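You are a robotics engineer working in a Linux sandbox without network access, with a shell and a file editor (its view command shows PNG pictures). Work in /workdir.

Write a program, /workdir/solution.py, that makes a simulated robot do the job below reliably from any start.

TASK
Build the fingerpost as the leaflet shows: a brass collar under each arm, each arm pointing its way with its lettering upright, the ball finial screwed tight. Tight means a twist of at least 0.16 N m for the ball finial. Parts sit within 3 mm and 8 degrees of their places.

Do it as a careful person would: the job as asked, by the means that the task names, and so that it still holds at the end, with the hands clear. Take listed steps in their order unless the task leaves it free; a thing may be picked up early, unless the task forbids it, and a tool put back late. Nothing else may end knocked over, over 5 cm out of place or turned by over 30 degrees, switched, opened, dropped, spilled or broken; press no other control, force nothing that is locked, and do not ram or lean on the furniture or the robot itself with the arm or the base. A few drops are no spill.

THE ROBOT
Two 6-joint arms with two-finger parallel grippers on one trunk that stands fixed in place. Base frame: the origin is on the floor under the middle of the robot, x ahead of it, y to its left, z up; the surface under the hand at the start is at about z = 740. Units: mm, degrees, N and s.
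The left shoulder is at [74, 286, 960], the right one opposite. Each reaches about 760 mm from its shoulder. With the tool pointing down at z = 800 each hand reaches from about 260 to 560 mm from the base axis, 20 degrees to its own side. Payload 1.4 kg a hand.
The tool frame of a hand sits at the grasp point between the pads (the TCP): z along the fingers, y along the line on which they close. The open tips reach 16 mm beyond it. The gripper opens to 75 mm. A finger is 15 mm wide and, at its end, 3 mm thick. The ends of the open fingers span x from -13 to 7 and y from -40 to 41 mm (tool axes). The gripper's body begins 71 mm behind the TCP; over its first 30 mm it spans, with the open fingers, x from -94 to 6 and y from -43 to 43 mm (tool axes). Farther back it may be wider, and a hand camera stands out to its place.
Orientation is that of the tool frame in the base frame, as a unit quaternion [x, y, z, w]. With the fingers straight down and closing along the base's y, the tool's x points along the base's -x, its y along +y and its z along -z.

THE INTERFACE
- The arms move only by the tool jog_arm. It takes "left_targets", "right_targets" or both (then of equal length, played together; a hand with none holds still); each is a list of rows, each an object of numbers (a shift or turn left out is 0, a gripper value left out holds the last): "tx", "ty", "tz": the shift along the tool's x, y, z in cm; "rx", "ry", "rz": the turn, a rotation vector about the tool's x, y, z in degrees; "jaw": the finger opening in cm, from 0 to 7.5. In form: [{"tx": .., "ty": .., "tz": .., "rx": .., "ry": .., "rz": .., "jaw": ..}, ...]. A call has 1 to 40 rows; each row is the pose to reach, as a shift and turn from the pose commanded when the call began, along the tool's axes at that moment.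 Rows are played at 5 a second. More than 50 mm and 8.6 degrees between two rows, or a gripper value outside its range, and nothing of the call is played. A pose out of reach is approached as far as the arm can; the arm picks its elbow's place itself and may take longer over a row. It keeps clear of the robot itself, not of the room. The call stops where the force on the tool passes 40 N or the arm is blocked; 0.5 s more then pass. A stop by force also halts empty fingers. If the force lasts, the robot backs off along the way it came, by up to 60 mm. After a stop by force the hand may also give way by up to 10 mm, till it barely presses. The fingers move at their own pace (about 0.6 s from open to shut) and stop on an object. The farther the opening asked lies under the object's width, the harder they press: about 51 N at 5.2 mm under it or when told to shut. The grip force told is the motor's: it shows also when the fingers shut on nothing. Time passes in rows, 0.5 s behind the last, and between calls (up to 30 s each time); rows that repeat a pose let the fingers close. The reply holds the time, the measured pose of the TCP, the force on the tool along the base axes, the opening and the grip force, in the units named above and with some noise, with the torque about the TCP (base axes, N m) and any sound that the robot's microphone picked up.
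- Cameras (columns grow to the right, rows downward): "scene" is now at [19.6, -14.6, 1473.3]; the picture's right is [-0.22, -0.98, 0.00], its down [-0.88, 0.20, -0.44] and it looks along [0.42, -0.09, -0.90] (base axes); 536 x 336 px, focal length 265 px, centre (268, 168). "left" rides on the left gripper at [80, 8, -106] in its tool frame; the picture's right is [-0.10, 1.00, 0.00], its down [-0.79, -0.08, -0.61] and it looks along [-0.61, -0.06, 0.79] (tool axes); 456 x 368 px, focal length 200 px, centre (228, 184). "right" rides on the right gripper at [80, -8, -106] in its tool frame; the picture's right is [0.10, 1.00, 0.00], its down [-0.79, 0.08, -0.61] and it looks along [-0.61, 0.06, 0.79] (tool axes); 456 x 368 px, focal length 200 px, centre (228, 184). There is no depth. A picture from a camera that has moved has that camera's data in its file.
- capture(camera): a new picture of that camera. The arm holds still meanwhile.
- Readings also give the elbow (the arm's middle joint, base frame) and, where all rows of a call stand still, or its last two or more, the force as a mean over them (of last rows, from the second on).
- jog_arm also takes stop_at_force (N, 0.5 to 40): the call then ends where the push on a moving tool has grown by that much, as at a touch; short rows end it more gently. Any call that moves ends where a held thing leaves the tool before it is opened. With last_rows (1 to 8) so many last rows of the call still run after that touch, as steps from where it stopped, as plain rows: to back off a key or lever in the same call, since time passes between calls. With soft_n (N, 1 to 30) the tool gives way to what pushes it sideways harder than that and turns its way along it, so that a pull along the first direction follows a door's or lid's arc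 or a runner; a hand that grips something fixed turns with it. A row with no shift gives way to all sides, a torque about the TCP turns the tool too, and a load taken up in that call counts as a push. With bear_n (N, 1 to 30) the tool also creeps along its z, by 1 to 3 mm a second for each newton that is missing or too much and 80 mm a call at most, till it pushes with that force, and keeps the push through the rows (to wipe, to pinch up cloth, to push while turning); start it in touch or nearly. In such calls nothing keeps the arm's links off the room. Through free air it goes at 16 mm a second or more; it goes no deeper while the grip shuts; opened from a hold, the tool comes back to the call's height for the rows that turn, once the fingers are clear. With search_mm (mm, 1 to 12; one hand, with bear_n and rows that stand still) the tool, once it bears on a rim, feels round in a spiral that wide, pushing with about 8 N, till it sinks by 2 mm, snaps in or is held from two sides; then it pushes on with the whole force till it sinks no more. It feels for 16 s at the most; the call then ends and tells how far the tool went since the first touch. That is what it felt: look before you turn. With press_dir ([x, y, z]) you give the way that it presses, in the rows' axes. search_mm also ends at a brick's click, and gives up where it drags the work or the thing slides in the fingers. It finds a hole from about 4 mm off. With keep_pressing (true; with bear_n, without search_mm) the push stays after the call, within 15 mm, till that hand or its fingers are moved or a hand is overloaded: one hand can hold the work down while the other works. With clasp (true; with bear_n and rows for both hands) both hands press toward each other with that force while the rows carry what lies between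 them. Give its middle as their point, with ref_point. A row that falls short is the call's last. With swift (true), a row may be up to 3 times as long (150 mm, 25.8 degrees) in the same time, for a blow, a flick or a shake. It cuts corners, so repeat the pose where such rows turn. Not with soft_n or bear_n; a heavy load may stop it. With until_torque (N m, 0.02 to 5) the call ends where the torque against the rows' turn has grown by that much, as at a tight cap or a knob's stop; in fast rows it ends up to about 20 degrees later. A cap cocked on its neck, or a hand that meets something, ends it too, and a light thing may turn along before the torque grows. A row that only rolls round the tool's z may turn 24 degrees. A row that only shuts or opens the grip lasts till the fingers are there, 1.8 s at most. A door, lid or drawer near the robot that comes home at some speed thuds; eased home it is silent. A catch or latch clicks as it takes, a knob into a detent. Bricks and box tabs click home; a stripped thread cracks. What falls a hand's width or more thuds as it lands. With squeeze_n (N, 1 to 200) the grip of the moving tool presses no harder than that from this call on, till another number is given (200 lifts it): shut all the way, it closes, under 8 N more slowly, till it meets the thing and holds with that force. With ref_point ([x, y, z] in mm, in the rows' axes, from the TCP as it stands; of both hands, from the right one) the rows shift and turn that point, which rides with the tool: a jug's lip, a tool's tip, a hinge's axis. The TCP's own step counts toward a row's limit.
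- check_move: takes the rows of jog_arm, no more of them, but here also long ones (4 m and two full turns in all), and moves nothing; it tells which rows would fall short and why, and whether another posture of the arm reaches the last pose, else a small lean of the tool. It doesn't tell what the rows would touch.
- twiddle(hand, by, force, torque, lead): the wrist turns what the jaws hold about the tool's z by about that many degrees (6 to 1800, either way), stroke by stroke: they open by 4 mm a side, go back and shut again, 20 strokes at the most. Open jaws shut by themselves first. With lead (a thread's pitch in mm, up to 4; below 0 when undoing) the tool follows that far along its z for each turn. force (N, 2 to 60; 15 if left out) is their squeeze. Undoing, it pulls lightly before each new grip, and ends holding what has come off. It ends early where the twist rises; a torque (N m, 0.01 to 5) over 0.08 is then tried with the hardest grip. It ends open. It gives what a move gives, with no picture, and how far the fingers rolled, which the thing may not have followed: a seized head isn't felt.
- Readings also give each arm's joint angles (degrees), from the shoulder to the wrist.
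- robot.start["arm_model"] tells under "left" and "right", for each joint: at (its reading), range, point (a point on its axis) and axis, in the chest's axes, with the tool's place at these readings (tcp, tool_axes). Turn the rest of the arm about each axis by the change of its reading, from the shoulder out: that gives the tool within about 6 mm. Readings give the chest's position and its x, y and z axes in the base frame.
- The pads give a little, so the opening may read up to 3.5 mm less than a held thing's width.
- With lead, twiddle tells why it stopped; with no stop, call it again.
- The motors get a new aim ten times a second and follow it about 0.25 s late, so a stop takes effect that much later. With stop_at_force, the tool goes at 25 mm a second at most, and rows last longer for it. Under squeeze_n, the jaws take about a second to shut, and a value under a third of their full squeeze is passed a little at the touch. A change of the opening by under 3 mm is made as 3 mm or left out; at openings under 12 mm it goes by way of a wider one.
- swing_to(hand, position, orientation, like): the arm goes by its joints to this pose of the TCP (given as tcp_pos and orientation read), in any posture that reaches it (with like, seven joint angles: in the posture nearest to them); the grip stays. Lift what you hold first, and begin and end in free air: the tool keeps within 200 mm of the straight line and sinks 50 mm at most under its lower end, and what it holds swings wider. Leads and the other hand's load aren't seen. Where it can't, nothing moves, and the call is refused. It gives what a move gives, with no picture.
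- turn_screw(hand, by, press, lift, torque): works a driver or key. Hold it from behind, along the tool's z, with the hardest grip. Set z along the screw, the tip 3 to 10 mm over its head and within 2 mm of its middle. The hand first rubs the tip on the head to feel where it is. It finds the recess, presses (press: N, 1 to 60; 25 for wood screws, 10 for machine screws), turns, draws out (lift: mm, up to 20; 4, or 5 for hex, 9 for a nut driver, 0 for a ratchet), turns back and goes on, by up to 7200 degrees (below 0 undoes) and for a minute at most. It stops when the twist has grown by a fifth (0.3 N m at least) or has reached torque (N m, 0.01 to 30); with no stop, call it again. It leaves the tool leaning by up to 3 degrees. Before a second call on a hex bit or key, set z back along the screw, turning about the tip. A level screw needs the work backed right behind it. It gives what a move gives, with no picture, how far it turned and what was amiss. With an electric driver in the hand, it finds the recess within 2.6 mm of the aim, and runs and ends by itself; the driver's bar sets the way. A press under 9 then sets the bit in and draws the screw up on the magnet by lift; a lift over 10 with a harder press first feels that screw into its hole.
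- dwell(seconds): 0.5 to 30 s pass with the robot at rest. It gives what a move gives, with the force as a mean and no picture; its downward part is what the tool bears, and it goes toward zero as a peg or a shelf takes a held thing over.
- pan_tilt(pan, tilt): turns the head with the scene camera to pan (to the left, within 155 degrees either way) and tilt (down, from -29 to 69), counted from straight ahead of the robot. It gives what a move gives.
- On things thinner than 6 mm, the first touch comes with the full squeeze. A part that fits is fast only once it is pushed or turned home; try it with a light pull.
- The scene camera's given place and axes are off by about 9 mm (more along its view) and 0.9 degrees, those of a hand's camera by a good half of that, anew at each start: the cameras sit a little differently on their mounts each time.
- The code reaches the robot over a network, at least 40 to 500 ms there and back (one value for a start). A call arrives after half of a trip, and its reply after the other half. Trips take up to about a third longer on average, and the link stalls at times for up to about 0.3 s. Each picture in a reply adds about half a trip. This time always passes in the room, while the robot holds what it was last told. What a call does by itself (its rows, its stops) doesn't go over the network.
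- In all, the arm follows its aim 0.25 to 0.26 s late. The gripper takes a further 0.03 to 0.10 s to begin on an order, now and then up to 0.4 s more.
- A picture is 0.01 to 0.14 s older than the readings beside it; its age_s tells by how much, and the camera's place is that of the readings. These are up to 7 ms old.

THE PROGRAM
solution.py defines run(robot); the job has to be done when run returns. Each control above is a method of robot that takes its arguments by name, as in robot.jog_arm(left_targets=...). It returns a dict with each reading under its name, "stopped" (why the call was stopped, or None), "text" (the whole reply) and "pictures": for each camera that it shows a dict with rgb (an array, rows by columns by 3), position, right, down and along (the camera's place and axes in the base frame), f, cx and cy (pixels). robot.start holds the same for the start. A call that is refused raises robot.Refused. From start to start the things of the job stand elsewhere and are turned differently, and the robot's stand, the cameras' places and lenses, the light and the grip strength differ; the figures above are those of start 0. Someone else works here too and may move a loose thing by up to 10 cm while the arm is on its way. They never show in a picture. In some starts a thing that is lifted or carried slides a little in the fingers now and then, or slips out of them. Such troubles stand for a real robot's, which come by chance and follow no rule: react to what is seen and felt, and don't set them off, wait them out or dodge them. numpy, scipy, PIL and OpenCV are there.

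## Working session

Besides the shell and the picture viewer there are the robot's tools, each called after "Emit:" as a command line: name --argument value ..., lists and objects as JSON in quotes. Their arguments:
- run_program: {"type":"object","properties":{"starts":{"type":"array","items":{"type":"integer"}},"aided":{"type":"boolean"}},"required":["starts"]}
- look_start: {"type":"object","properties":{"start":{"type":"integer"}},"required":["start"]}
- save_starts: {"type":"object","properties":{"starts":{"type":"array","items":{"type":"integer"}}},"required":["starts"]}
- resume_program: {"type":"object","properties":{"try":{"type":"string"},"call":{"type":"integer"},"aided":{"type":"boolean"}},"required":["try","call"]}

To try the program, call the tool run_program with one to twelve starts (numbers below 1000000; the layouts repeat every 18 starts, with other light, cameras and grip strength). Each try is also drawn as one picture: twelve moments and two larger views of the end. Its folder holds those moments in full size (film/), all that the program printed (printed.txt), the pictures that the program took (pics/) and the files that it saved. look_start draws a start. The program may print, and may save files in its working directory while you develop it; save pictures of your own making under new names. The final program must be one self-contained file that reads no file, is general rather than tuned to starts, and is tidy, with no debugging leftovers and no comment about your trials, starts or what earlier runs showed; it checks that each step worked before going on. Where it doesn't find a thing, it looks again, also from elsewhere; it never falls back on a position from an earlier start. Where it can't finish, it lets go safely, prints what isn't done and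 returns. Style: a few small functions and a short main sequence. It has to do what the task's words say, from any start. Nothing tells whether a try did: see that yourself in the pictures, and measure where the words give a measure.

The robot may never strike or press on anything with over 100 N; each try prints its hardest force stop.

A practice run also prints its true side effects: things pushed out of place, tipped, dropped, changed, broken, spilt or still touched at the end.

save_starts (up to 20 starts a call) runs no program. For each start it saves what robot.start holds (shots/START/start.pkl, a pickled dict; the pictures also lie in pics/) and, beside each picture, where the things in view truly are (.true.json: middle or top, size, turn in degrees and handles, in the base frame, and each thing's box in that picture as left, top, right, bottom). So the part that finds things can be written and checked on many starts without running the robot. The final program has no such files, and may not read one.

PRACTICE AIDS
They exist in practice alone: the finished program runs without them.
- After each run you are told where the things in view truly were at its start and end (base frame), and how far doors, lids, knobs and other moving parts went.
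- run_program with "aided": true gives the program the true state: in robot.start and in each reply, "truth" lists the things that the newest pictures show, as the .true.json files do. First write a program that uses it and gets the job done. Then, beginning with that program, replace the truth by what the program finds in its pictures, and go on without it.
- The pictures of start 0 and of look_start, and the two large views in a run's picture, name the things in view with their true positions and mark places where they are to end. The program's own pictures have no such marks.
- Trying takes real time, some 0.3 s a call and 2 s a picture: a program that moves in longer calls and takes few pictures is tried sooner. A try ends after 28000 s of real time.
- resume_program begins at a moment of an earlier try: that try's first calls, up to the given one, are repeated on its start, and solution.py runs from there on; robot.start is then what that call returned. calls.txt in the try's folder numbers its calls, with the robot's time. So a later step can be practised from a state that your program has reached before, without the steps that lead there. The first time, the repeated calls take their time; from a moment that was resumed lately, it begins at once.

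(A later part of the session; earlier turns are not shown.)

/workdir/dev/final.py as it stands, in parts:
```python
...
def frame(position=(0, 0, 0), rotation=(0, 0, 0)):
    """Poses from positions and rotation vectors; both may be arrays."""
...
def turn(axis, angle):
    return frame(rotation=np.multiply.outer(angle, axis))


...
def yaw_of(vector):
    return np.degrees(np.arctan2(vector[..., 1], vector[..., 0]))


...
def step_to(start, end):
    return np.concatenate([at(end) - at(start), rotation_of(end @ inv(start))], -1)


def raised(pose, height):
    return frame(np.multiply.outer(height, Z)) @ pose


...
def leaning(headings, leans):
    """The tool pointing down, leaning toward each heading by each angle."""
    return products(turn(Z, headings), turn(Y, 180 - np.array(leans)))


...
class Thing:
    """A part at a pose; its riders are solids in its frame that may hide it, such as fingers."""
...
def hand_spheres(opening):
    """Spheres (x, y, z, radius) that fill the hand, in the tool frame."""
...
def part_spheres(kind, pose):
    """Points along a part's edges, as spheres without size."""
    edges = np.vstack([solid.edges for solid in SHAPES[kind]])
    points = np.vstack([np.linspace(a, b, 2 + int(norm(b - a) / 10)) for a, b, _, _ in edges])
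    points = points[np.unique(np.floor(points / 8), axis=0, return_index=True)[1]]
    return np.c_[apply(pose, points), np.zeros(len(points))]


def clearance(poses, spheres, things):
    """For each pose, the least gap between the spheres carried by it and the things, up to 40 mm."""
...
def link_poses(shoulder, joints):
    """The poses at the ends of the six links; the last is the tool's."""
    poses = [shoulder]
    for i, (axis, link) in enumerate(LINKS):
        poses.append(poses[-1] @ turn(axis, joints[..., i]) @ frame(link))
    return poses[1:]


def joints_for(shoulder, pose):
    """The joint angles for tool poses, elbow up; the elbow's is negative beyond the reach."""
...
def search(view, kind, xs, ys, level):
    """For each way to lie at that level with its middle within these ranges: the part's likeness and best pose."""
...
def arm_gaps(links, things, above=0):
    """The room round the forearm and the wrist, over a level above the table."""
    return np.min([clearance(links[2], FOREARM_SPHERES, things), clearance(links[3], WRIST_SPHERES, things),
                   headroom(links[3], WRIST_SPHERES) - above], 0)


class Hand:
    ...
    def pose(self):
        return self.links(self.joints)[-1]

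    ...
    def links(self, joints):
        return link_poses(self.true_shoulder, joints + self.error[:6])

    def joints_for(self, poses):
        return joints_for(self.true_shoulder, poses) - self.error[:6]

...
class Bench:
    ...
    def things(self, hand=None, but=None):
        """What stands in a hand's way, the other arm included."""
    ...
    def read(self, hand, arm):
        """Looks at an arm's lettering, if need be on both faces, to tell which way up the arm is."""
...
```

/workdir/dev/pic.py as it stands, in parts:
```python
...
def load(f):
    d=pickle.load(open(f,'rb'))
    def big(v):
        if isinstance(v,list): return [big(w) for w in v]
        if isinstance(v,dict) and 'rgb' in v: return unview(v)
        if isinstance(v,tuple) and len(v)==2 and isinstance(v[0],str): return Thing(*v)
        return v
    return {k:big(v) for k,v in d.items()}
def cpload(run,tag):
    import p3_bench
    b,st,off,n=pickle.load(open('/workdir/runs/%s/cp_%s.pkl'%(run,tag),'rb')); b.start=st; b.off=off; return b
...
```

```bash
cd /workdir; grep -E "^ (33[3-9]|3[4-9][0-9]) |\[3[3-9][0-9]\]" runs/043_start125/log.txt | grep -v "spot \|beside" | cut -c1-200 | head -40; sed -n 330,345p runs/043_start125/calls.txt; ls runs/043_start125/film; ls runs/043_start125/pics | sed -n '/^3[6-9]/p' | grep png | tr '\n' ' '
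```

```text
 333  602s   lifted 11.2 [ 0.2  0.4 -2.3] 
 333  602s     route 25 12 5 [17.8 -4.8] 
      [336] stopped in row 4 (left hand): the arm was blocked; the commanded pose is now the measured one
 336  609s TROUBLE fit the green arm Trouble('stopped in row 4 (left hand): the arm was blocked; the commanded pose is now the measured one') 
 344  618s   put [-1.1 -0.4  0.3  0.2  0.3 -0.1] [-3.4  0.5  2.7] 
      [349] MOVED green sign arm (array([632., 131., 753.]), -95.0, 0) -> (array([638., 133., 753.]), -86.0, 0)
 349  626s     route 25 52 2 [40.  28.8] 
 352  637s follow foot [0.88] [ 3.6  0.5  1.2  0.  -0.1  0. ] ERR [ 2.8 -1.   1.3] 0.6
 352  637s     route 25 32 2 [29.8 40. ] 
 356  648s     route 25 41 2 [40.  28.6] 
 358  660s   seat green 0.37 -0.05 [ 4.2 -1.8 12.4 -0.5  0.   3.1] ERR [-240.3 -193.9  145.3] 1.0
 358  660s     route 25 35 2 [27.9 40. ] 
 361  671s   seat green 0.48 0.1 [ 0.8 -6.2  0.3  0.4  0.  -0.8] ERR [-247.8 -198.4  132.3] 4.3
 361  671s     route 25 55 2 [40. 40.] 
 363  677s locate green 30 1.84 [-0.  0.  1.] ERR [-0.7 -1.5  0.1] 0.6
 363  677s locate green 30 1.55 [-0.  1. -0.] ERR [ 0.5 -1.2 -0.2] 2.6
 365  683s   confirm [0.86, 0.64] [ 0.8  2.3 -0.6] ERR [ 0.2  0.7 -0.5] 0.0
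 367  688s   read green 0.98 0.42 ERR [-0.1 -2.   0.9] 0.4
 367  688s plan green hand 1 cost 8.4 take 1.3/0.7 w 34 stage [504.2 222.4 757. ] q [-10.  69.  36.  50.  32.  65.] [-15.  59.  55.  71. -40. -88.] 
 371  709s pregrasp green 0.84 like 0.43 [ 1.7  2.1 -0.5 -0.2  0.  -0.3] ERR [ 0.7  0.6 -0.1] 0.3
 378  717s   grip [-0.6 -0.1  0.7 -0.1  0.2 -0.1] [-16.    1.8   2.4] 
 381  720s   lifted 11.2 [-11.5   1.6  -1.1] 
 381  720s     route 25 5 3 [17.3 23.9] 
 386  731s   put [-2.   1.2 -0.4  0.1  0.6  0.3] [ 1.2 -0.1  1.5] 
 388  734s     route 25 4 2 [11.3 40. ] 
      [391] MOVED green sign arm (array([638., 133., 753.]), -86.0, 0) -> (array([526., 278., 757.]), 75.0, 0)
 391  744s locate green 30 1.52 [-0.  0.  1.] ERR [-0.   0.8 -0.4] 0.3
 391  744s locate green 30 0.95 [-0.  1. -0.] ERR [-5.   0.5 -3.6] 5.4
 393  750s   confirm [0.96, 0.44] [ 0.6  0.3 -0.1] ERR [ 0.6  1.1 -0.5] 0.7
 395  754s   read green 0.97 0.39 ERR [-0.1 -0.7 -0.9] 0.7
 395  754s plan green hand 1 cost 2.0 take 1.0/0.8 w 46 final [391.2  -0.4 937.1] q [-18.  54.  64.  64. -36. -93.] [-37.  22.  74.  58.  27.  48.] 
 395  754s     route 25 1 2 [40.  22.5] 
330 598.7 s jog_arm
331 599.9 s jog_arm
332 601.3 s jog_arm
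333 602.3 s jog_arm
334 605.7 s jog_arm
335 607.2 s jog_arm
336 609.1 s jog_arm
337 609.9 s jog_arm
338 611.1 s jog_arm
339 612.1 s jog_arm
340 612.9 s jog_arm
341 614.5 s jog_arm
342 615.7 s jog_arm
343 616.7 s jog_arm
344 618.1 s jog_arm
345 619.1 s jog_arm
00_0s.png
01_57s.png
02_109s.png
03_206s.png
04_323s.png
05_507s.png
06_683s.png
07_842s.png
08_1041s.png
09_1351s.png
10_1620s.png
11_1768s.png
361_left.png 365_left.png 392_scene.png 395_right.png 399_scene.png 
```

```bash
cd /workdir/dev; cat > t40.py <<'E'
from pic import *
import builtins; builtins.dbg=lambda *a,**k:0
from p7_main import *
b=cpload('043_start125',7); h=b.left
t=load('/workdir/runs/043_start125/d/0324_pregrasp.pkl')['thing']
g=[x for x in b.loose if x.kind=='green'][0]; b.loose.remove(g)
T1=h.links(np.array([-11,67,40,49,28,73.]))[-1]; T2=h.links(np.array([-24,43,88,22,26,66.]))[-1]
held=inv(T1)@t.pose; h.held=Thing('green',held); h.opening=11
r=b.right; home=r.shoulder @ turn(Z, 45 * r.side) @ frame((310, 0, 25)) @ leaning(0, 12)[0]; r.read_pose=link_poses(r.shoulder,r.joints_for(home))[-1]
print(at(T2@held),(T2@held)[:3,0])
for up in (0,15,30,45):
    P=raised(T2,up); L=h.links(h.joints_for(P)[None])
    print(up,[(x.kind,round(float(clearance(L[5],hand_spheres(11),[x])[0])),round(float(clearance(L[5],part_spheres('green',held),[x])[0])),round(float(arm_gaps(L,[x])[0]))) for x in b.things(h) if min(clearance(L[5],hand_spheres(11),[x])[0],clearance(L[5],part_spheres('green',held),[x])[0],arm_gaps(L,[x])[0])<30])
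E
python t40.py; grep -h " route " ../runs/043*/log.txt ../runs/041_start11[3-79]/log.txt ../runs/041_start12[13]/log.txt | python -c "
import sys,re,numpy as np
a=np.array([[float(x) for x in re.search(r'\[(.*)\]',l)[1].split()] for l in sys.stdin]); print(len(a),np.sort(a[:,1])[:25],np.sort(a[:,0])[:60])"
```

```text
[499.6 113.7 752.6] [-0.2 -1.   0. ]
0 [('tray', 40, 22, 40), ('white', 29, 40, 40), ('foot', 32, 20, 40), ('blue', 40, 30, 40)]
15 [('tray', 40, 22, 40), ('foot', 36, 23, 40), ('blue', 40, 15, 40)]
30 [('tray', 40, 27, 40), ('foot', 40, 28, 40), ('blue', 40, 0, 40)]
45 [('blue', 40, -6, 40)]
1066 [-18.7 -12.1 -12.1 -12.1 -11.6 -11.6 -11.3 -11.3 -11.3 -11.3 -11.3 -11.3
 -11.3 -11.3 -11.3  -4.8  -3.8   3.2   3.9  10.5  11.4  14.1  14.5  14.5
  14.6] [-22.4 -22.3 -22.2 -22.  -21.6 -20.9 -20.1 -20.1 -20.  -19.8 -19.7 -19.6
 -19.1 -18.8 -18.  -17.7 -15.1 -14.5 -14.1 -13.7 -13.5 -13.1 -12.8 -12.3
 -12.  -11.6 -11.5 -11.4 -11.2 -11.  -10.4  -9.4  -9.3  -9.3  -7.3  -4.2
  -1.9  -0.2   0.8   0.9   2.4   3.1   3.8   4.    4.3   4.4   5.5   5.8
   6.7   7.4   9.3   9.5   9.6   9.6   9.8  10.   10.7  11.1  11.3  11.3]
```

```bash
cd /workdir; python - <<'E'
import re,glob
for f in sorted(glob.glob('runs/043*/log.txt')):
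    L=open(f).read().split('\n')
    for i,l in enumerate(L):
        m=re.search(r' route .*\[(.*)\]',l)
        if m and float(m[1].split()[1])<11: print(f[9:17],'|',L[i-1][:110],'|',l[12:],'|',L[i+1][:60])
E
```

```text
start118 |   65  146s   put [-0.4  0.3 -5.2  0.2  0.1  0. ] [ -0.1  -0.8 -11.9]  |    route 25 5 2 [ 40.  -12.1]  |       [71] MOVED iron signpost foot (array([374.,  92., 762.
start118 |  108  240s   pressed [ -0.7   0.3 -12.5   0.1  -0.4  -0.1] [-0.4  0.9 -1.7]  |    route 25 12 2 [ 23.7 -12.1]  |  111  249s   lowered [ 0.1 -0.1  3.9  0.2 -0.1  0.2] [-0.6 -
start118 |  151  321s   pressed [  0.4  -2.  -12.8  -0.7   0.1  -0.1] [-1.4  0.1 -2.6]  |    route 25 16 2 [ 35.3 -12.1]  |  154  331s   lowered [ 0.6  1.   6.2  0.4 -0.3  0.2] [1.4 0.
start118 |  200  432s CHECKPOINT 10 cpu 66  |    route 25 47 3 [ 27.9 -11.3]  |  204  445s locate collar 30 1.66 [0. 0. 1.] ERR [ 0.8 -1.4  
start118 |  232  507s   pressed [ -0.5  -0.7 -14.   -0.3   0.5  -0.5] [0.2 0.  0.4]  |    route 25 30 2 [ 31.6 -11.3]  |  234  515s   lowered [ 0.7  0.3  0.  -0.  -0.   0.1] [0.5 1.
start118 |  310  686s CHECKPOINT 8 cpu 107  |    route 25 59 5 [ 27.5 -11.3]  |  314  701s locate collar 30 1.8 [ 0. -0.  1.] ERR [ 1.  -1.1
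start118 |  344  755s   pressed [ 0.   0.1 -9.   0.4 -0.2 -0.3] [0.8 0.8 0.1]  |    route 25 3 2 [ 40.  -11.3]  |  346  763s   lowered [ 0.6  0.6  5.   0.5 -0.5 -0.1] [0.2 0.
start118 |  356  789s   confirm [0.91, 0.38] [-0.5  2.   0.2] ERR [ 4.3 -1.2  0.6] 0.2 |    route 25 3 2 [25.4  3.2]  |  358  796s   read green 0.75 0.41 ERR [ 4.  -4.4  1.7] 1.0
start118 |  396  870s CHECKPOINT 6 cpu 128  |    route 25 25 3 [ 28.2 -11.3]  |  400  881s locate collar 30 1.79 [0. 0. 1.] ERR [ 1.1 -1.3  
start118 |  425  950s   seat collar 0.41 -0.15 [-3.7  1.9 -9.1 -0.1 -0.1 -0.1] ERR [ 0.2  0.1 29.4] |    route 25 31 2 [ 30.7 -11.3]  |  429  964s locate collar 30 1.57 [-0. -0.  1.] ERR [ 1.  -1.
start118 |  461 1024s   pressed [-0.6 -0.2 -8.6  0.1  0.  -0.2] [-1.6 -1.7 -0.3]  |    route 25 3 2 [ 32.9 -11.3]  |  463 1032s   lowered [ 0.8 -0.5  2.9  0.2 -0.2 -0.1] [2.8 5.
start118 |  536 1196s CHECKPOINT 4 cpu 178  |    route 25 8 2 [ 28.4 -11.6]  |  540 1207s locate collar 30 1.75 [ 0. -0.  1.] ERR [ 1.9 -1.
start118 |  571 1263s   pressed [  0.3  -1.3 -10.4   0.1   0.1  -0.4] [-1.6 -1.7 -0.8]  |    route 25 28 2 [ 30.4 -11.6]  |  573 1270s   lowered [ 0.9 -0.3  1.1  0.  -0.3  0.1] [1.5 0.
start118 |  645 1425s CHECKPOINT 2 cpu 204  |    route 25 8 2 [ 21.9 -11.3]  |  649 1438s locate finial 30 1.75 [-1.  -0.   0.2] ERR [ 3.9 
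start118 |  698 1558s   pressed [ 0.8  1.6 -2.6  1.4 -0.8 -0.4] [-0.4 -0.9  0.4]  |    route 25 41 3 [ 38.6 -11.3]  |  704 1584s   stroke 0 54.0 [0.02, 0.01, 0.02] [-1.5 -5.  -3.
start125 |  333  602s   lifted 11.2 [ 0.2  0.4 -2.3]  |    route 25 12 5 [17.8 -4.8]  |       [336] stopped in row 4 (left hand): the arm was blocke
start129 |  372  710s plan green hand 0 cost 1.3 take 0.3/0.0 w 46 final [382.1   0.1 936.9] q [52. 69. 37. 48. 21. 36.]  |    route 25 60 2 [40.  -3.8]  |  379  732s pregrasp green 0.96 like 0.56 [ 2.9 -1.9  0.4  0.
start136 |  314  587s   confirm [0.9, 0.37] [-1.9  1.  -0. ] ERR [ 4.4 -2.8  1.1] 0.8 |    route 25 3 2 [24.7  3.9]  |  316  592s   read green 0.77 0.42 ERR [ 4.8 -4.1  1.4] 0.6
```

```bash
cd /workdir/dev; cat > t41.py <<'E'
from pic import *
import builtins; builtins.dbg=lambda *a,**k:0
from p7_main import *
for d in sorted(glob.glob('/workdir/runs/04[13]_start*')):
    run=d.split('/')[-1]; o=[]
    T=[t for f in glob.glob(d+'/d/00*.pkl')+glob.glob(d+'/d/01*.pkl') for t in load(f)['truth'] if t.kind=='leaflet']
    if not T: print(run,'no truth'); continue
    for tag in (13,9,2):
        try: b=cpload(run,tag)
        except: continue
        l=b.fixed[0]; o.append(step_to(T[0].pose,l.pose)[[0,1,5]].round())
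    print(run,at(T[0].pose).round(),round(float(yaw_of(T[0].pose[:3,0]))),*o)
E
python t41.py
```

```text
041_start112 [700. -57. 740.] 0 [21. -4. -1.] [21. -4. -1.]
041_start113 [648. 125. 740.] 2 [ 1. -3.  2.] [ 1. -3.  2.] [ 3. -1.  0.]
041_start114 [736. -77. 740.] 4 [7. 9. 2.] [7. 9. 2.] [7. 9. 2.]
041_start115 [696.  24. 740.] -16 [16. -8.  5.] [16. -8.  5.] [13. -8. -0.]
041_start116 [666.   0. 740.] -3 [18. -3.  2.] [18. -3.  2.] [13. -7.  0.]
041_start117 [725.  59. 740.] -2 [11.  0.  2.] [11.  0.  2.] [11. -5.  1.]
041_start118 [704.  92. 740.] -7 [17. -5.  5.] [17. -5.  5.]
041_start119 [734.  43. 740.] 1 [-0. -5. -1.] [-0. -5. -1.] [-0. -5. -1.]
041_start120 [719. 161. 740.] -3 [13. -3.  5.] [13. -3.  5.]
041_start121 [751. 125. 740.] -5 [-8.  1. -1.] [-8.  1. -1.] [-8.  1. -1.]
041_start122 [758.  42. 740.] -10 [10.  5. -1.] [10. -0.  2.]
041_start123 [662. 145. 740.] -7 [11.  4. -1.] [11.  4. -1.] [11.  4. -1.]
043_start118 [704.  92. 740.] -7 [-534.  487.    8.] [-534.  487.    8.] [-534.  487.    8.]
043_start120 [719. 161. 740.] -3 [22.  4.  2.] [22.  4.  2.] [22.  4.  2.]
043_start122 [758.  42. 740.] -10 [10.  5. -1.] [10.  5. -1.] [17. 12.  1.]
043_start124 [673. 197. 740.] 9 [-51.  -4.   0.] [-51.  -4.   0.] [-51.  -4.   0.]
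043_start125 [722. -98. 740.] -13 [14. -1.  4.] [14. -1.  4.] [14. -1.  4.]
043_start126 [605. -88. 740.] -8 [10. -2.  0.] [10. -2.  0.] [10. -2.  0.]
043_start127 [602. 138. 740.] 3 [  3. -10.   7.] [  3. -10.   7.] [  3. -10.   7.]
043_start128 [ 625. -196.  740.] 2 [-8. -4. -1.] [-8. -4. -1.] [-8. -4. -1.]
043_start129 [ 733. -164.  740.] 16 [16. -2.  4.] [16. -2.  4.] [16. -2.  4.]
043_start130 [700. -57. 740.] 0 [ 9.  5. -4.] [ 9.  5. -4.] [ 9.  5. -4.]
043_start136 [704.  93. 740.] -7 [14. -5.  6.] [14. -5.  6.] [14. -5.  6.]
043_start138 [719. 161. 740.] -3 [14.  1.  1.] [14.  1.  1.] [14.  1.  1.]
```

```bash
cd /workdir; wc -l src/*.py; cat src/p5_plan.py
```

```text
  271 src/p0_geometry.py
  298 src/p1_vision.py
  192 src/p2_hand.py
  252 src/p3_bench.py
   92 src/p4_calibrate.py
  155 src/p5_plan.py
  259 src/p6_steps.py
  115 src/p7_main.py
 1634 total
from p4_calibrate import *
# ---------------------------------------------------------------- choosing grips

SPARE, LIFT = 22, 45  # the opening beyond a part's width; the height of the way down to it
Grip = namedtuple('Grip', 'pose width opening')  # the tool in the part's frame, and the fingers shut and open


class Grips:
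    """The ways to hold a part: tool poses in its frame, openings, and the costs of taking and of fitting it so."""

    def __init__(self, kind):
        around, sides = np.arange(-180, 180, 5), range(0, 360, 90)
        blade, across = grid((45, 75, 100), [0], [0]), leaning((0, 180), around)
        families = {  # width, points held, turns, depth of the point between the fingers, fit for building
            'foot': [(38, 33 * Z, leaning(sides, range(0, 41, 5)), 5, True)],
            'post': [(12, -place * Z, leaning(sides, around), depth, place == 135)
                     for place in (135, 95) for depth in (6, 12)],
            'collar': [(26, 0 * Z, leaning(HEADINGS, around), 13.5, True)],
            'finial': [(32, 0 * Z, leaning(HEADINGS, around), 6, True)],
        }.get(kind, [(24, 0 * Z, across, 6, True), (12, blade, across, 6, False),
                     (26, blade, turn(X, 90) @ across, 7, False)])
        rows = [(pad, depth, width, building) for width, points, turns, depth, building in families
                for pad in products(frame(points), turns)]
        self.pads, self.depths, self.widths, building = map(np.array, zip(*rows))
        self.kind, self.openings = kind, self.widths + SPARE
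        self.poses = self.pads @ frame(-X - np.outer(self.depths, Z))
        self.taking = np.where(self.fitting(self.poses, self.openings), 0, np.inf)
        lean = np.degrees(np.arccos(np.clip(-self.poses[:, 2, 2], -1, 1)))
        best = {'post': 72, 'foot': 20}.get(kind, 30)
        suits = building & (self.poses[:, 2, 0] <= 0.01) & (abs(lean - best) < 21)
        self.building = np.where(suits, self.taking + ((lean - best) / 15) ** 2, np.inf)

    def fitting(self, poses, openings):
        """Which grips keep the hand clear of the part itself."""
        return clearance(poses, hand_spheres(openings.max()), [Thing(self.kind, np.eye(4))]) > 5

    def add_awkward(self, hands, pose, efforts_at, count=40000):
        """Adds grips askew, at the very tips or with little play, for a part that can't be taken otherwise."""
        index = RANDOM.choice(np.flatnonzero((pose @ self.poses)[:, 2, 2] < -0.45), count)
        turns = RANDOM.normal(0, 1, (count, 3)) * (20, 4, 20)
        tools = pose @ self.pads[index] @ frame(rotation=turns) @ frame(-X - 13.5 * Z)
        hopeful = np.isfinite([hand.strain(tools) for hand in hands]).any(0) & (headroom(tools, hand_spheres(30)) > -8)
        if not hopeful.any():
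            return
        hopeful = RANDOM.choice(np.flatnonzero(hopeful), count)
        index, turns = index[hopeful], turns[hopeful] + RANDOM.normal(0, 1, (count, 3)) * (3, 1, 3)
        depths, narrow = RANDOM.uniform(self.depths[index], 13.5), RANDOM.integers(0, 2, count)
        heights = RANDOM.uniform(0, 5 if self.kind in ARMS else 2, count)
        tools = raised(pose @ self.pads[index] @ frame(rotation=turns) @ frame(-X - np.outer(depths, Z)), heights)
        skews = (norm(turns[:, ::2], axis=1) / 14) ** 2 * (self.kind != 'finial')
        costs = skews + (depths - self.depths[index]) ** 2 / 25 + heights / 4 + 2 * narrow
        openings, poses = self.openings[index] - 10 * narrow, inv(pose) @ tools
        totals = costs + efforts_at(tools, openings).min(0)
        best = np.argsort(totals)[:min(250, np.isfinite(totals).sum())]
        best = best[self.fitting(poses[best], openings[best])] if len(best) else best
        self.poses, self.openings = np.vstack([self.poses, poses[best]]), np.append(self.openings, openings[best])
        self.widths = np.append(self.widths, self.widths[index[best]])
        self.taking, self.building = np.append(self.taking, costs[best]), np.append(self.building, best + np.inf)


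def efforts(bench, tools, openings, things, level, rise=LIFT):
    """For each hand and tool pose, the cost of gripping there after coming down by `rise`."""
    costs = np.full((2, len(tools)), np.inf)
    for opening in np.unique(openings):
        wide, closing = hand_spheres(opening), np.vstack([hand_spheres(opening - gone) for gone in (0, 11, SPARE)])
        tips, body = closing[closing[:, 3] < 5], wide[wide[:, 3] >= 5]
        above = np.flatnonzero((openings == opening) & (tools[:, 2, 2] < 0))
        above = above[headroom(tools[above], body) > level - TABLE + 5]
        above = above[headroom(tools[above], tips) > level - TABLE - 0.5]
        for number, hand in enumerate(bench.hands if len(above) else ()):
            way = np.array([tools[above], raised(tools[above], rise), drawn_back(tools[above], rise)])
            strain = hand.strain(way).max(0)
            index, strain = above[np.isfinite(strain)], strain[np.isfinite(strain)]
            if len(index):
                links = hand.links(hand.joints_for(tools[index]))
                wider = np.min([clearance(tools[index], body, things), arm_gaps(links, things, 5),
                                clearance(drawn_back(tools[index], rise), body, things),
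                                2 * (headroom(tools[index], body) + TABLE - level)], 0)
                gaps = np.minimum(clearance(tools[index], tips, things), wider / 2 - 1)
                costs[number, index] = np.where(gaps > 0.5, strain + 5 * np.exp(-abs(gaps) / 3), np.inf)
    return costs


def stances_for(thing):
    """The ways in which a part may be put down; an arm that is not upright can be turned over on its hub's end."""
    stances = [frame(height * Z, rotation) for rotation, height in LYING[thing.kind]]
    if thing.kind not in ARMS:
        return stances[:1] if thing.kind == 'collar' and abs(thing.pose[2, 2]) > 0.7 else stances
    present = max(products(stances, turn(X, (0, 180))), key=lambda stance: stance[2, :3] @ thing.pose[2, :3])
    return stances[:1] if present[2, 2] > 0.7 else stances[:2] if present[2, 0] > 0.7 else stances[:2] + [present]


def resting_places(bench, thing, count=80):
    """Some poses in which a part could be put down on the table or, the post apart, in a tray."""
    near, far = bench.room
    places = grid(np.arange(near[0] + 70, 580, 20), np.arange(near[1], far[1], 20), [TABLE])
    places[:, 2] = [bench.level(place) for place in places]
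    places = places[places[:, 2] == TABLE] if thing.kind == 'post' else places
    poses = []
    for stance in stances_for(thing):
        centred = frame(-Thing(thing.kind, stance).middle * (1, 1, 0)) @ stance
        some = frame(places, np.outer(RANDOM.uniform(0, 360, len(places)), Z)) @ centred
        spheres = part_spheres(thing.kind, np.eye(4))
        spread = apply(some, spheres[:, :3])[..., :2]
        room = np.minimum(clearance(some, spheres, bench.things(but=thing)),
                          np.minimum(spread - near, far - spread).min((1, 2)) + 15)
        poses += [some[i] for i in np.argsort(RANDOM.uniform(0, 20, len(some)) - room)[:count] if room[i] > 15]
    return poses


def taking_costs(bench, thing, grips):
    """For each hand and grip, the cost of taking a part where it lies; awkward grips are added if need be."""
    def efforts_here(tools, openings):
        return efforts(bench, tools, openings, bench.things(but=thing), bench.level(thing.middle))

    whim = bench.retrying * RANDOM.normal(0, 0.7, 3)  # after a trouble, another grip may do better
    grips.taking = grips.taking + abs(grips.poses[:, :3, 2] @ whim)
    costs = grips.taking + efforts_here(thing.pose @ grips.poses, grips.openings)
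    if costs.min() > 2 or thing.kind == 'finial' and thing.pose[2, 2] < 0.7:
        grips.add_awkward(bench.hands, thing.pose, efforts_here)
        costs = grips.taking + efforts_here(thing.pose @ grips.poses, grips.openings)
    return costs


def placing_costs(bench, thing, grips, poses, extra, rise):
    """For each pose, hand and grip, the cost of bringing a part down there, on top of the grips' extra costs."""
    costs, usable = np.full((len(poses), 2, len(extra)), np.inf), np.isfinite(extra)
    for cost, pose in zip(costs, poses):
        cost[:, usable] = extra[usable] + efforts(bench, pose @ grips.poses[usable], grips.openings[usable],
                                                  bench.things(but=thing), bench.level(at(pose)), rise)
    return costs


def plan(bench, thing, goals, rise):
    """The next move on a part's way to a goal: hand, grip, target, and whether that is the goal.

    Where no grip suits both ends, the way leads by resting places.
    """
    grips = Grips(thing.kind)
    taking = taking_costs(bench, thing, grips)
    targets, costs = list(goals), placing_costs(bench, thing, grips, goals, grips.building, rise)
    if np.min(taking + costs) > 7:
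        rests = resting_places(bench, thing)
        staging, onward = placing_costs(bench, thing, grips, rests, grips.taking / 10, LIFT), costs.min(0)
        for _ in range(3):
            via_rests = staging + (5 + (staging + onward).min((1, 2)))[:, None, None]
            onward = np.minimum(onward, via_rests.min(0))
        far = norm(at(np.array(rests)) - at(thing.pose), axis=1) / 300
        targets, costs = targets + rests, np.concatenate([costs, via_rests + far[:, None, None]])
    if not np.isfinite(np.min(taking + costs)):
        raise Trouble(f'no way to take the {thing.kind} part')
    target, hand, grip = np.unravel_index(np.argmin(taking + costs), costs.shape)
    dbg('plan', thing.kind, 'hand', hand, 'cost %.1f' % np.min(taking + costs), 'take %.1f/%.1f' % (taking[hand, grip], grips.taking[grip]), 'w', grips.openings[grip], 'final' if target < len(goals) else 'stage', at(targets[target]), 'q', bench.hands[hand].joints_for(thing.pose @ grips.poses[grip]).round(), bench.hands[hand].joints_for(targets[target] @ grips.poses[grip]).round())  # dev
    chosen = Grip(grips.poses[grip], grips.widths[grip], grips.openings[grip])
    return bench.hands[hand], chosen, targets[target], target < len(goals)
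```

```bash
cd /workdir; cat src/p6_steps.py src/p7_main.py
```

```text
from p5_plan import *
# ---------------------------------------------------------------- taking and putting down

def approach(bench, hand, thing, grip):
    """Brings the open fingers round a part, after a last look from just above it."""
    bench.park(bench.other(hand))
    hand.travel(drawn_back(thing.pose @ grip.pose, LIFT), bench.things(hand))
    hand.release = grip.opening
    hand.jaw(grip.opening)
    hand.settle(drawn_back(thing.pose @ grip.pose, LIFT - 10), 3)
    seen, view = Thing(thing.kind, thing.pose), hand.look()
    share = measure([view], seen, [3.5, 3.5, 1, 0.5, 0.5, 2], bench.built, at(thing.pose @ grip.pose))
    dbg('pregrasp', thing.kind, round(share, 2), 'like %.2f' % likeness(view, thing.kind, seen.pose[None])[0], step_to(thing.pose, seen.pose), error=seen, view=view)  # dev
    if share < 0.5:
        raise Trouble(f'the {thing.kind} part is not where it was')
    thing.pose, tool = seen.pose, seen.pose @ grip.pose
    hand.settle(drawn_back(tool, 20), 1.5)
    hand.settle(tool, 1, 3)
    dbg('  grip', step_to(hand.pose, tool), hand.force)  # dev
    if norm(at(hand.pose) - at(tool)) > 9:
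        raise Trouble(f'the fingers do not get round the {thing.kind} part')


def pick(bench, hand, thing, grip):
    """Grips a part and lifts it, if the opening shows that this part, and it alone, is between the fingers."""
    approach(bench, hand, thing, grip)
    hand.jaw(0)
    if not grip.width - 6 < hand.opening < grip.width + 0.8:
        dbg('  opening', hand.opening)  # dev
        raise Trouble(f'the fingers do not shut on the {thing.kind} part')
    bench.loose.remove(thing)
    hand.held, hand.source = Thing(thing.kind, inv(grip.pose)), thing.pose
    hand.settle(raised(hand.pose, LIFT), 8, 3)
    dbg('  lifted', hand.opening, hand.force)  # dev


def inspect(hand):
    """Measures how the part lies in the fingers."""
    view, seen = hand.look(), Thing(hand.held.kind, hand.held.pose)
    view.pose = inv(hand.pose) @ view.pose
    share = measure([view], seen, [2, 1, 2, 0.7, 5, 0.7], pivot=8 * Z)
    dbg('  inspect', round(share, 2), step_to(hand.held.pose, seen.pose))  # dev
    if share > 0.4:
        hand.held = seen


def let_go(hand):
    """Opens the fingers and draws them back."""
    hand.held = None
    hand.jaw(hand.release)
    hand.release = None
    with suppress(FallsShort):
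        hand.move(hand.pose @ frame(-50 * Z))


def put(bench, hand, target):
    """Sets the held part down."""
    hand.travel(hand.holding_at(raised(target, LIFT)), bench.things(hand))
    if hand.held.kind == 'finial' or target[2, 0] > 0.7:
        inspect(hand)
    hand.settle(hand.holding_at(raised(target, 10)), 2, 3)
    hand.move(hand.holding_at(raised(target, -4)), 4)
    dbg('  put', step_to(hand.load.pose, target), hand.force)  # dev
    bench.loose.append(Thing(hand.held.kind, target))
    let_go(hand)


def take(bench, kind, goals, rise=LIFT):
    """Takes a part with a grip that suits one of the goals; gives the hand and that goal."""
    for _ in range(5):
        thing = bench.find(kind)
        hand, grip, target, is_goal = plan(bench, thing, goals, rise)
        pick(bench, hand, thing, grip)
        if is_goal:
            return hand, target
        put(bench, hand, target)
    raise Trouble(f'the {kind} part does not come to lie within reach')


# ---------------------------------------------------------------- fitting parts together

HOVER, GUIDED = 22, 50  # how far above its socket a part is measured, and how far down the post it is led


def side_views(bench, hand, point):
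    """Two pictures of the point under the held part, about at right angles; the other hand helps."""
    watcher, views = bench.other(hand), []
    turns = products(leaning(HEADINGS, range(35, 86, 10)), turn(Z, (-90, 0, 90)))
    lowered = [Thing(thing.kind, raised(thing.pose, -30)) for thing in (Thing('hand', hand.pose), hand.load)]
    poses, strain = bench.vantages(watcher, point, turns, grid([55], [0], (55, 90, 130, 180)),
                                   bench.things(watcher) + lowered)
    rays = point - at(poses @ watcher.mount)
    ways, slopes = np.radians(yaw_of(rays)), -rays[:, 2] / norm(rays, axis=1)
    eyes, own_eye, screens = point - rays, at(hand.pose @ hand.mount), [Thing('hand', hand.pose), hand.load]
    around = point + grid((-14, 14), (-14, 14), (-10, 10))
    tips = apply(inv(poses @ watcher.mount), 2 * hand.load.middle[None] - at(hand.load.pose))[:, 0]
    costs = (strain + norm(rays, axis=1) / 80 + 10 * (slopes - 0.4) ** 2
             + 4 * np.mean([hidden(eyes, spot, screens) for spot in around], 0)
             + 3 * np.any(abs(tips[:, :2]) > (0.95, 0.78) * tips[:, 2:], axis=1))
    if hand.held.kind == 'post' or hidden(point - grid([0], [0], (0, 10, 20)), own_eye, [hand.load]).mean() > 0.5:
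        pairs = costs + costs[:, None] + 6 * np.cos(ways - ways[:, None]) ** 2
        chosen = np.unravel_index(pairs.argmin(), pairs.shape)
    else:
        chosen = [np.argmin(costs + 6 * np.cos(ways - np.radians(yaw_of(point - own_eye))) ** 2)]
    for index in chosen:
        watcher.travel(poses[index], bench.things(watcher))
        views.append(watcher.look())
    dbg('  views', *[(round(np.degrees(ways[i])), round(norm(rays[i])), round(float(costs[i]), 1)) for i in chosen], 'own', yaw_of(point - at(hand.pose @ hand.mount)).round())  # dev
    return views if len(views) == 2 else views + [hand.look()]


def align(bench, hand, base, point):
    """Measures the held part against the base, whose socket is at the point; gives the correction."""
    views, part, above = side_views(bench, hand, point), hand.load, frame(point + HOVER * Z)
    part.riders = [Solid(None, apply(inv(hand.held.pose), solid.corners)) for solid in fingers(hand.opening) + [BODY]]
    save('align', views=views, part=part, base=base, point=point, built=bench.built, tool=hand.pose)  # dev
    others = [thing for thing in bench.built if thing is not base]
    for view in views:
        seen = Thing(base.kind, base.pose)
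        share = measure([view], seen, [3.5, 3.5, 2, 0.7, 0.7, 3], others + [part], point)
        dbg('  base', base.kind, round(share, 2), step_to(frame(point), seen.pose @ inv(base.pose) @ frame(point)))  # dev
        if share < 0.35:
            raise Trouble(f'the {base.kind} part is not where it was')
        view.pose = frame(point - apply(seen.pose @ inv(base.pose), point[None])[0]) @ view.pose
    twist = 0.1 if part.kind == 'post' else 2.5  # the flat pads tell the post's turn better than pictures can
    share = measure(views, part, [4, 4, 3, 2.5, 2.5, twist], bench.built, at(above))
    step = step_to(above, part.pose @ inv(hand.load.pose) @ above)
    dbg('  part', part.kind, round(share, 2), step, rel=(part, base))  # dev
    if share < 0.35 or hand.opening < 6:
        raise Trouble(f'the {part.kind} part is not seen in the fingers')
    hand.held.pose = inv(hand.pose) @ part.pose
    return step


def wiggle(depth, radius):
    """Steps that press down by the depth while circling and rocking a little."""
    phases = np.linspace(0, 4 * np.pi, 13)[1:]
    east, north = np.sin(phases / 4) * [np.cos(phases), np.sin(phases)]
    return np.c_[radius * east, radius * north, -np.minimum(2 * phases, depth), 0 * east, 0 * east, 3 * north]


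def enter(bench, hand, base, socket, rim):
    """Lowers the held part until it has sunk past the pose in which it would rest on the socket's rim."""
    kind = hand.held.kind
    hover = 12 if kind == 'finial' else HOVER  # a finial that has caught lifts the post with it
    hand.travel(hand.holding_at(raised(rim, HOVER + 8)), bench.things(hand))
    presses, heading = 0, RANDOM.uniform(0, 360)
    for attempt in range(11):
        hand.settle(hand.holding_at(raised(rim, hover)), 1.5, 3)
        step = align(bench, hand, base, socket)
        if attempt < 2 and max(norm(step[:3]) / 7, norm(step[3:]) / 4) > 1:
            continue
        aside = 0.65 * np.sqrt(presses) * turn(Z, heading + 137.5 * presses)[:3, 0]  # misses spread on a spiral
        aim = hand.holding_at(frame(aside) @ rim)
        for height in (17, 13, 10, 7, 4, 2, 0):
            if height < hover:
                hand.move(raised(aim, height))
        dbg('  at rim', step_to(rim, hand.load.pose), hand.force)  # dev
        hand.source = None if kind == 'finial' else hand.source
        hand.trace(nudged(hand.pose, wiggle(10, min(2 + presses, 4)), socket))
        dbg('  pressed', step_to(rim, hand.load.pose), hand.force)  # dev
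        if at(rim)[2] - at(hand.load.pose)[2] > (1.8 - 0.4 * presses if kind == 'finial' else 4):
            hand.source = None
            return bench.park(bench.other(hand))
        presses, bench.retrying = presses + 1, True
        hover = 9 if kind == 'post' else hover
        hand.trace(raised(hand.pose, np.linspace(0, hover + 4, 4)[1:]))
    raise Trouble(f'the {kind} part does not go on')


def fit_on(bench, part):
    """Takes a part, enters it at its socket and leads it toward its seat; gives the hand."""
    index, height = {'post': (0, BOSS), 'finial': (-1, POST_TOP + STUD)}.get(part.kind, (1, POST_TOP))
    base, socket = bench.built[index], at(bench.built[0].pose) + height * Z
    rim = raised(part.pose, socket[2] - corners_of(part.kind)[:, 2].min() - at(part.pose)[2])
    depth = min(at(rim)[2] - at(part.pose)[2], GUIDED)
    hand, goal = take(bench, part.kind, raised(rim, -depth) @ twins(part.kind), depth + HOVER + 8)
    enter(bench, hand, base, socket, raised(goal, depth))
    if part.kind != 'finial':
        hand.move(hand.holding_at(goal), 6)
        dbg('  lowered', step_to(goal, hand.load.pose), hand.force)  # dev
    return hand


def sits(bench, part):
    """Tells by looks from the side whether the part is on the fingerpost, in its place."""
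    for hand in sorted(bench.hands, key=lambda hand: norm(at(hand.pose) - at(part.pose))):
        seen, view = Thing(part.kind, part.pose), bench.look_at(hand, at(part.pose), 70, 50)
        share = measure([view], seen, [2.5, 2.5, 3, 0.7, 0.7, 3], bench.built)
        looks = 0.25 if part.kind == 'post' else likeness(view, part.kind, seen.pose[None])[0]
        dbg('  seat', part.kind, round(share, 2), round(looks, 2), step_to(part.pose, seen.pose), error=seen, view=view)  # dev
        if share + looks > 0.87 and norm(at(seen.pose) - at(part.pose)) < 10:
            return True
    return False


# ---------------------------------------------------------------- screwing the finial on

STROKE, PITCH, PLAY = 105, 1, 4.2  # a stroke's turn, the thread's pitch, the post's turn either way in the foot
SQUEEZE, TIGHT = 18, 0.22  # the first squeeze on the ball; the twist aimed at, well over the 0.16 N m asked for


def clockwise(pose, ball, angle):
    return nudged(pose, np.outer(np.linspace(0, -angle, 15), (0, 0, 0, 0, 0, 1)), ball)


def easiest_arc(hand, ball):
    """The tool's poses along the easiest stroke round the ball."""
    starts = products(frame(ball), leaning(HEADINGS, (30, 35, 40)), frame(-X - 6 * Z))
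    arcs = clockwise(starts[:, None], ball, STROKE)
    return arcs[np.argmin(hand.strain(arcs).max(1) - starts[:, 2, 0])]


def stroke(hand, arc, squeeze):
    """Goes back to the arc's start with open fingers, grips and turns; gives the twist at its end."""
    hand.jaw(hand.release)
    hand.trace(arc[np.argmin(norm(step_to(hand.pose, arc)[:, 3:], axis=1))::-1])
    hand.settle(arc[0], 1.5, 3)
    if squeeze:
        hand.jaw(0, squeeze)
        if hand.opening < 24:
            raise Trouble('the finial is not on the stud')
    hand.trace(arc[1:])
    dbg('  stroke', round(squeeze), hand.opening, hand.moment.round(2).tolist(), hand.force, step_to(arc[-1], hand.pose))  # dev
    return hand.moment[2]


def screw(hand, ball, seat):
    """Turns the finial down until it is tight in two strokes running.

    The fingers slip on the ball before they can turn the foot; where they slip too soon, they squeeze harder.
    """
    arc, squeeze, twists = easiest_arc(hand, ball), SQUEEZE, [0]
    idle = [stroke(hand, arc, 0)]  # what the joints' friction shows as twist
    for count in range(1, 41):
        sunk = np.clip(ball[2] - seat[2], 0, count * PITCH * STROKE / 360)
        felt = stroke(hand, raised(arc, -sunk), squeeze)
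        twists.append(felt - np.median(idle))
        if min(twists[-2:]) > TIGHT:
            return
        if twists[-1] < 0.09:
            idle.append(felt)
        if twists[-1] < TIGHT and (twists[-1] > 0.09 or count > 25):
            squeeze *= 1.15
    raise Trouble('the finial does not get tight')


def ease_back(bench, hand, finial):
    """Brings the arms, then the post, back to the middle of their play, with a grip too light to undo the finial."""
    seen = Thing('finial', finial.pose)
    hand.jaw(hand.release)
    hand.trace(clockwise(hand.pose, at(seen.pose), -20)[7::7])
    share = measure([hand.look()], seen, [3, 3, 1, 0.3, 0.3, 0.3], bench.built)
    dbg('  ease', round(share, 2), step_to(finial.pose, seen.pose), error=seen)  # dev
    if share > 0.5:
        hand.settle(frame(at(seen.pose) - at(hand.pose @ frame(X + 6 * Z))) @ hand.pose, 0.7, 3)
        hand.jaw(0, 0.55 * SQUEEZE)
        for angle in (-2 * PLAY, PLAY):
            hand.trace(clockwise(hand.pose, at(seen.pose), angle)[7::7])
from p6_steps import *
# ---------------------------------------------------------------- the steps of the leaflet

def place_foot(bench):
    """Sets the foot where both hands reach the top of the post, unless it stands so already."""
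    bench.loose, bench.built, bench.due = bench.built + bench.loose, [], []
    foot = next(thing for thing in bench.loose if thing.kind == 'foot')
    ideal = np.array([max(385, bench.room[0][0] + 60), 0, TABLE])
    places = frame(ideal + grid(range(0, 41, 10), range(-80, 81, 10), [0]))
    room = clearance(places, part_spheres('foot', np.eye(4)) + (0, 0, 0, 20), bench.things(but=foot))
    goals = places[np.argmax(np.minimum(room, 15) - norm(at(places) - ideal, axis=1) / 3)] @ twins('foot')
    if norm(step_to(foot.pose, goals), axis=1).min() > 12:
        put(bench, *take(bench, 'foot', goals))
    foot = bench.find('foot')
    if norm(step_to(foot.pose, goals), axis=1).min() > 20:
        raise Trouble('the foot is not where it was put')
    bench.loose.remove(foot)
    bench.built.append(foot)


def add_part(bench, kind, height, way=0):
    """Fits the post, a collar or an arm; after a trouble it may have slid to its place already."""
    if not (bench.retrying and bench.built and sits(bench, bench.expect(kind, height, way))):
        if kind == 'post':
            place_foot(bench)
        part = bench.expect(kind, height, way)
        let_go(fit_on(bench, part))
        if not sits(bench, part):
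            raise Trouble(f'the {kind} part is not in its place')
    bench.count_in()


def add_finial(bench):
    finial = bench.expect('finial', POST_TOP + 26.5)
    if bench.retrying and sits(bench, finial):
        hand, seen = bench.right, Thing('finial', raised(finial.pose, 3))
        approach(bench, hand, seen, Grip(inv(seen.pose) @ easiest_arc(hand, at(seen.pose))[0], 32, 32 + SPARE))
        ball = at(seen.pose)
    else:
        hand = fit_on(bench, finial)
        ball = at(hand.load.pose)
        rest = (yaw_of(hand.pose[:3, 2]) - yaw_of(easiest_arc(hand, ball)[-1, :3, 2]) + 180) % 360 - 180
        hand.trace(clockwise(hand.pose, ball, np.clip(rest, 10, STROKE)))
        hand.held = None
    screw(hand, ball, at(finial.pose))
    ease_back(bench, hand, finial)
    let_go(hand)
    if not sits(bench, finial):
        raise Trouble('the finial is not in its place')
    bench.count_in()


def leaflet():
    """The steps in their order: a name, a function and its arguments."""
    steps = [('find the parts', get_bearings), ('fit the post', add_part, 'post', POST_TOP)]
    for tier, (colour, way) in enumerate(ARMS.items()):
        steps += [(f'fit the collar under the {colour} arm', add_part, 'collar', BOSS + TIER * tier + 6),
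                  (f'fit the {colour} arm', add_part, colour, BOSS + TIER * tier + 25, way)]
    return steps + [('screw the finial tight', add_finial), ('move the hands clear', Bench.park)]


# ---------------------------------------------------------------- the main sequence

def free_hands(bench):
    """After a trouble: a part still in the fingers goes back to where it lay, and the hands back off."""
    for hand in sorted(bench.hands, key=lambda hand: bool(hand.held)):
        if hand.held:
            hand.jaw(0)
        if hand.held and hand.opening > 6 and hand.source is not None:
            bench.park(bench.other(hand))
            if hand.gaps(hand.joints[None], bench.things(hand))[0] < 15:
                hand.settle(raised(hand.pose, 30), 5, 3)
            put(bench, hand, hand.source)
        elif hand.release:
            let_go(hand)


def insist(bench, name, step, *arguments):
    """Does a step; after a trouble it looks at everything anew and tries again. Tells whether it is done."""
    for attempt in range(10):
        bench.retrying = attempt > 0
        try:
            if bench.retrying:
                free_hands(bench)
                if bench.built:
                    bench.follow_foot()
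                bench.survey()
            step(bench, *arguments)
            return True
        except TROUBLES as trouble:
            dbg('TROUBLE', name, repr(trouble))  # dev
            print(f'{name}: {trouble}')
    return False


def withdraw(bench):
    """Lets go of what is still held and moves the hands clear, as far as that can be done."""
    for action in (free_hands, free_hands, Bench.park):
        try:
            action(bench)
        except TROUBLES as trouble:
            print(f'while withdrawing: {trouble}')


def run(robot):
    bench, steps = Bench(robot), leaflet()
    bench, steps = dev_start(bench, steps)  # dev
    while steps and insist(bench, *steps[0]):
        steps.pop(0)
        checkpoint(bench, len(steps))  # dev
    if steps:
        withdraw(bench)
        print('Not done:', ', '.join(step[0] for step in steps))
    else:
        print('The fingerpost is built.')
```

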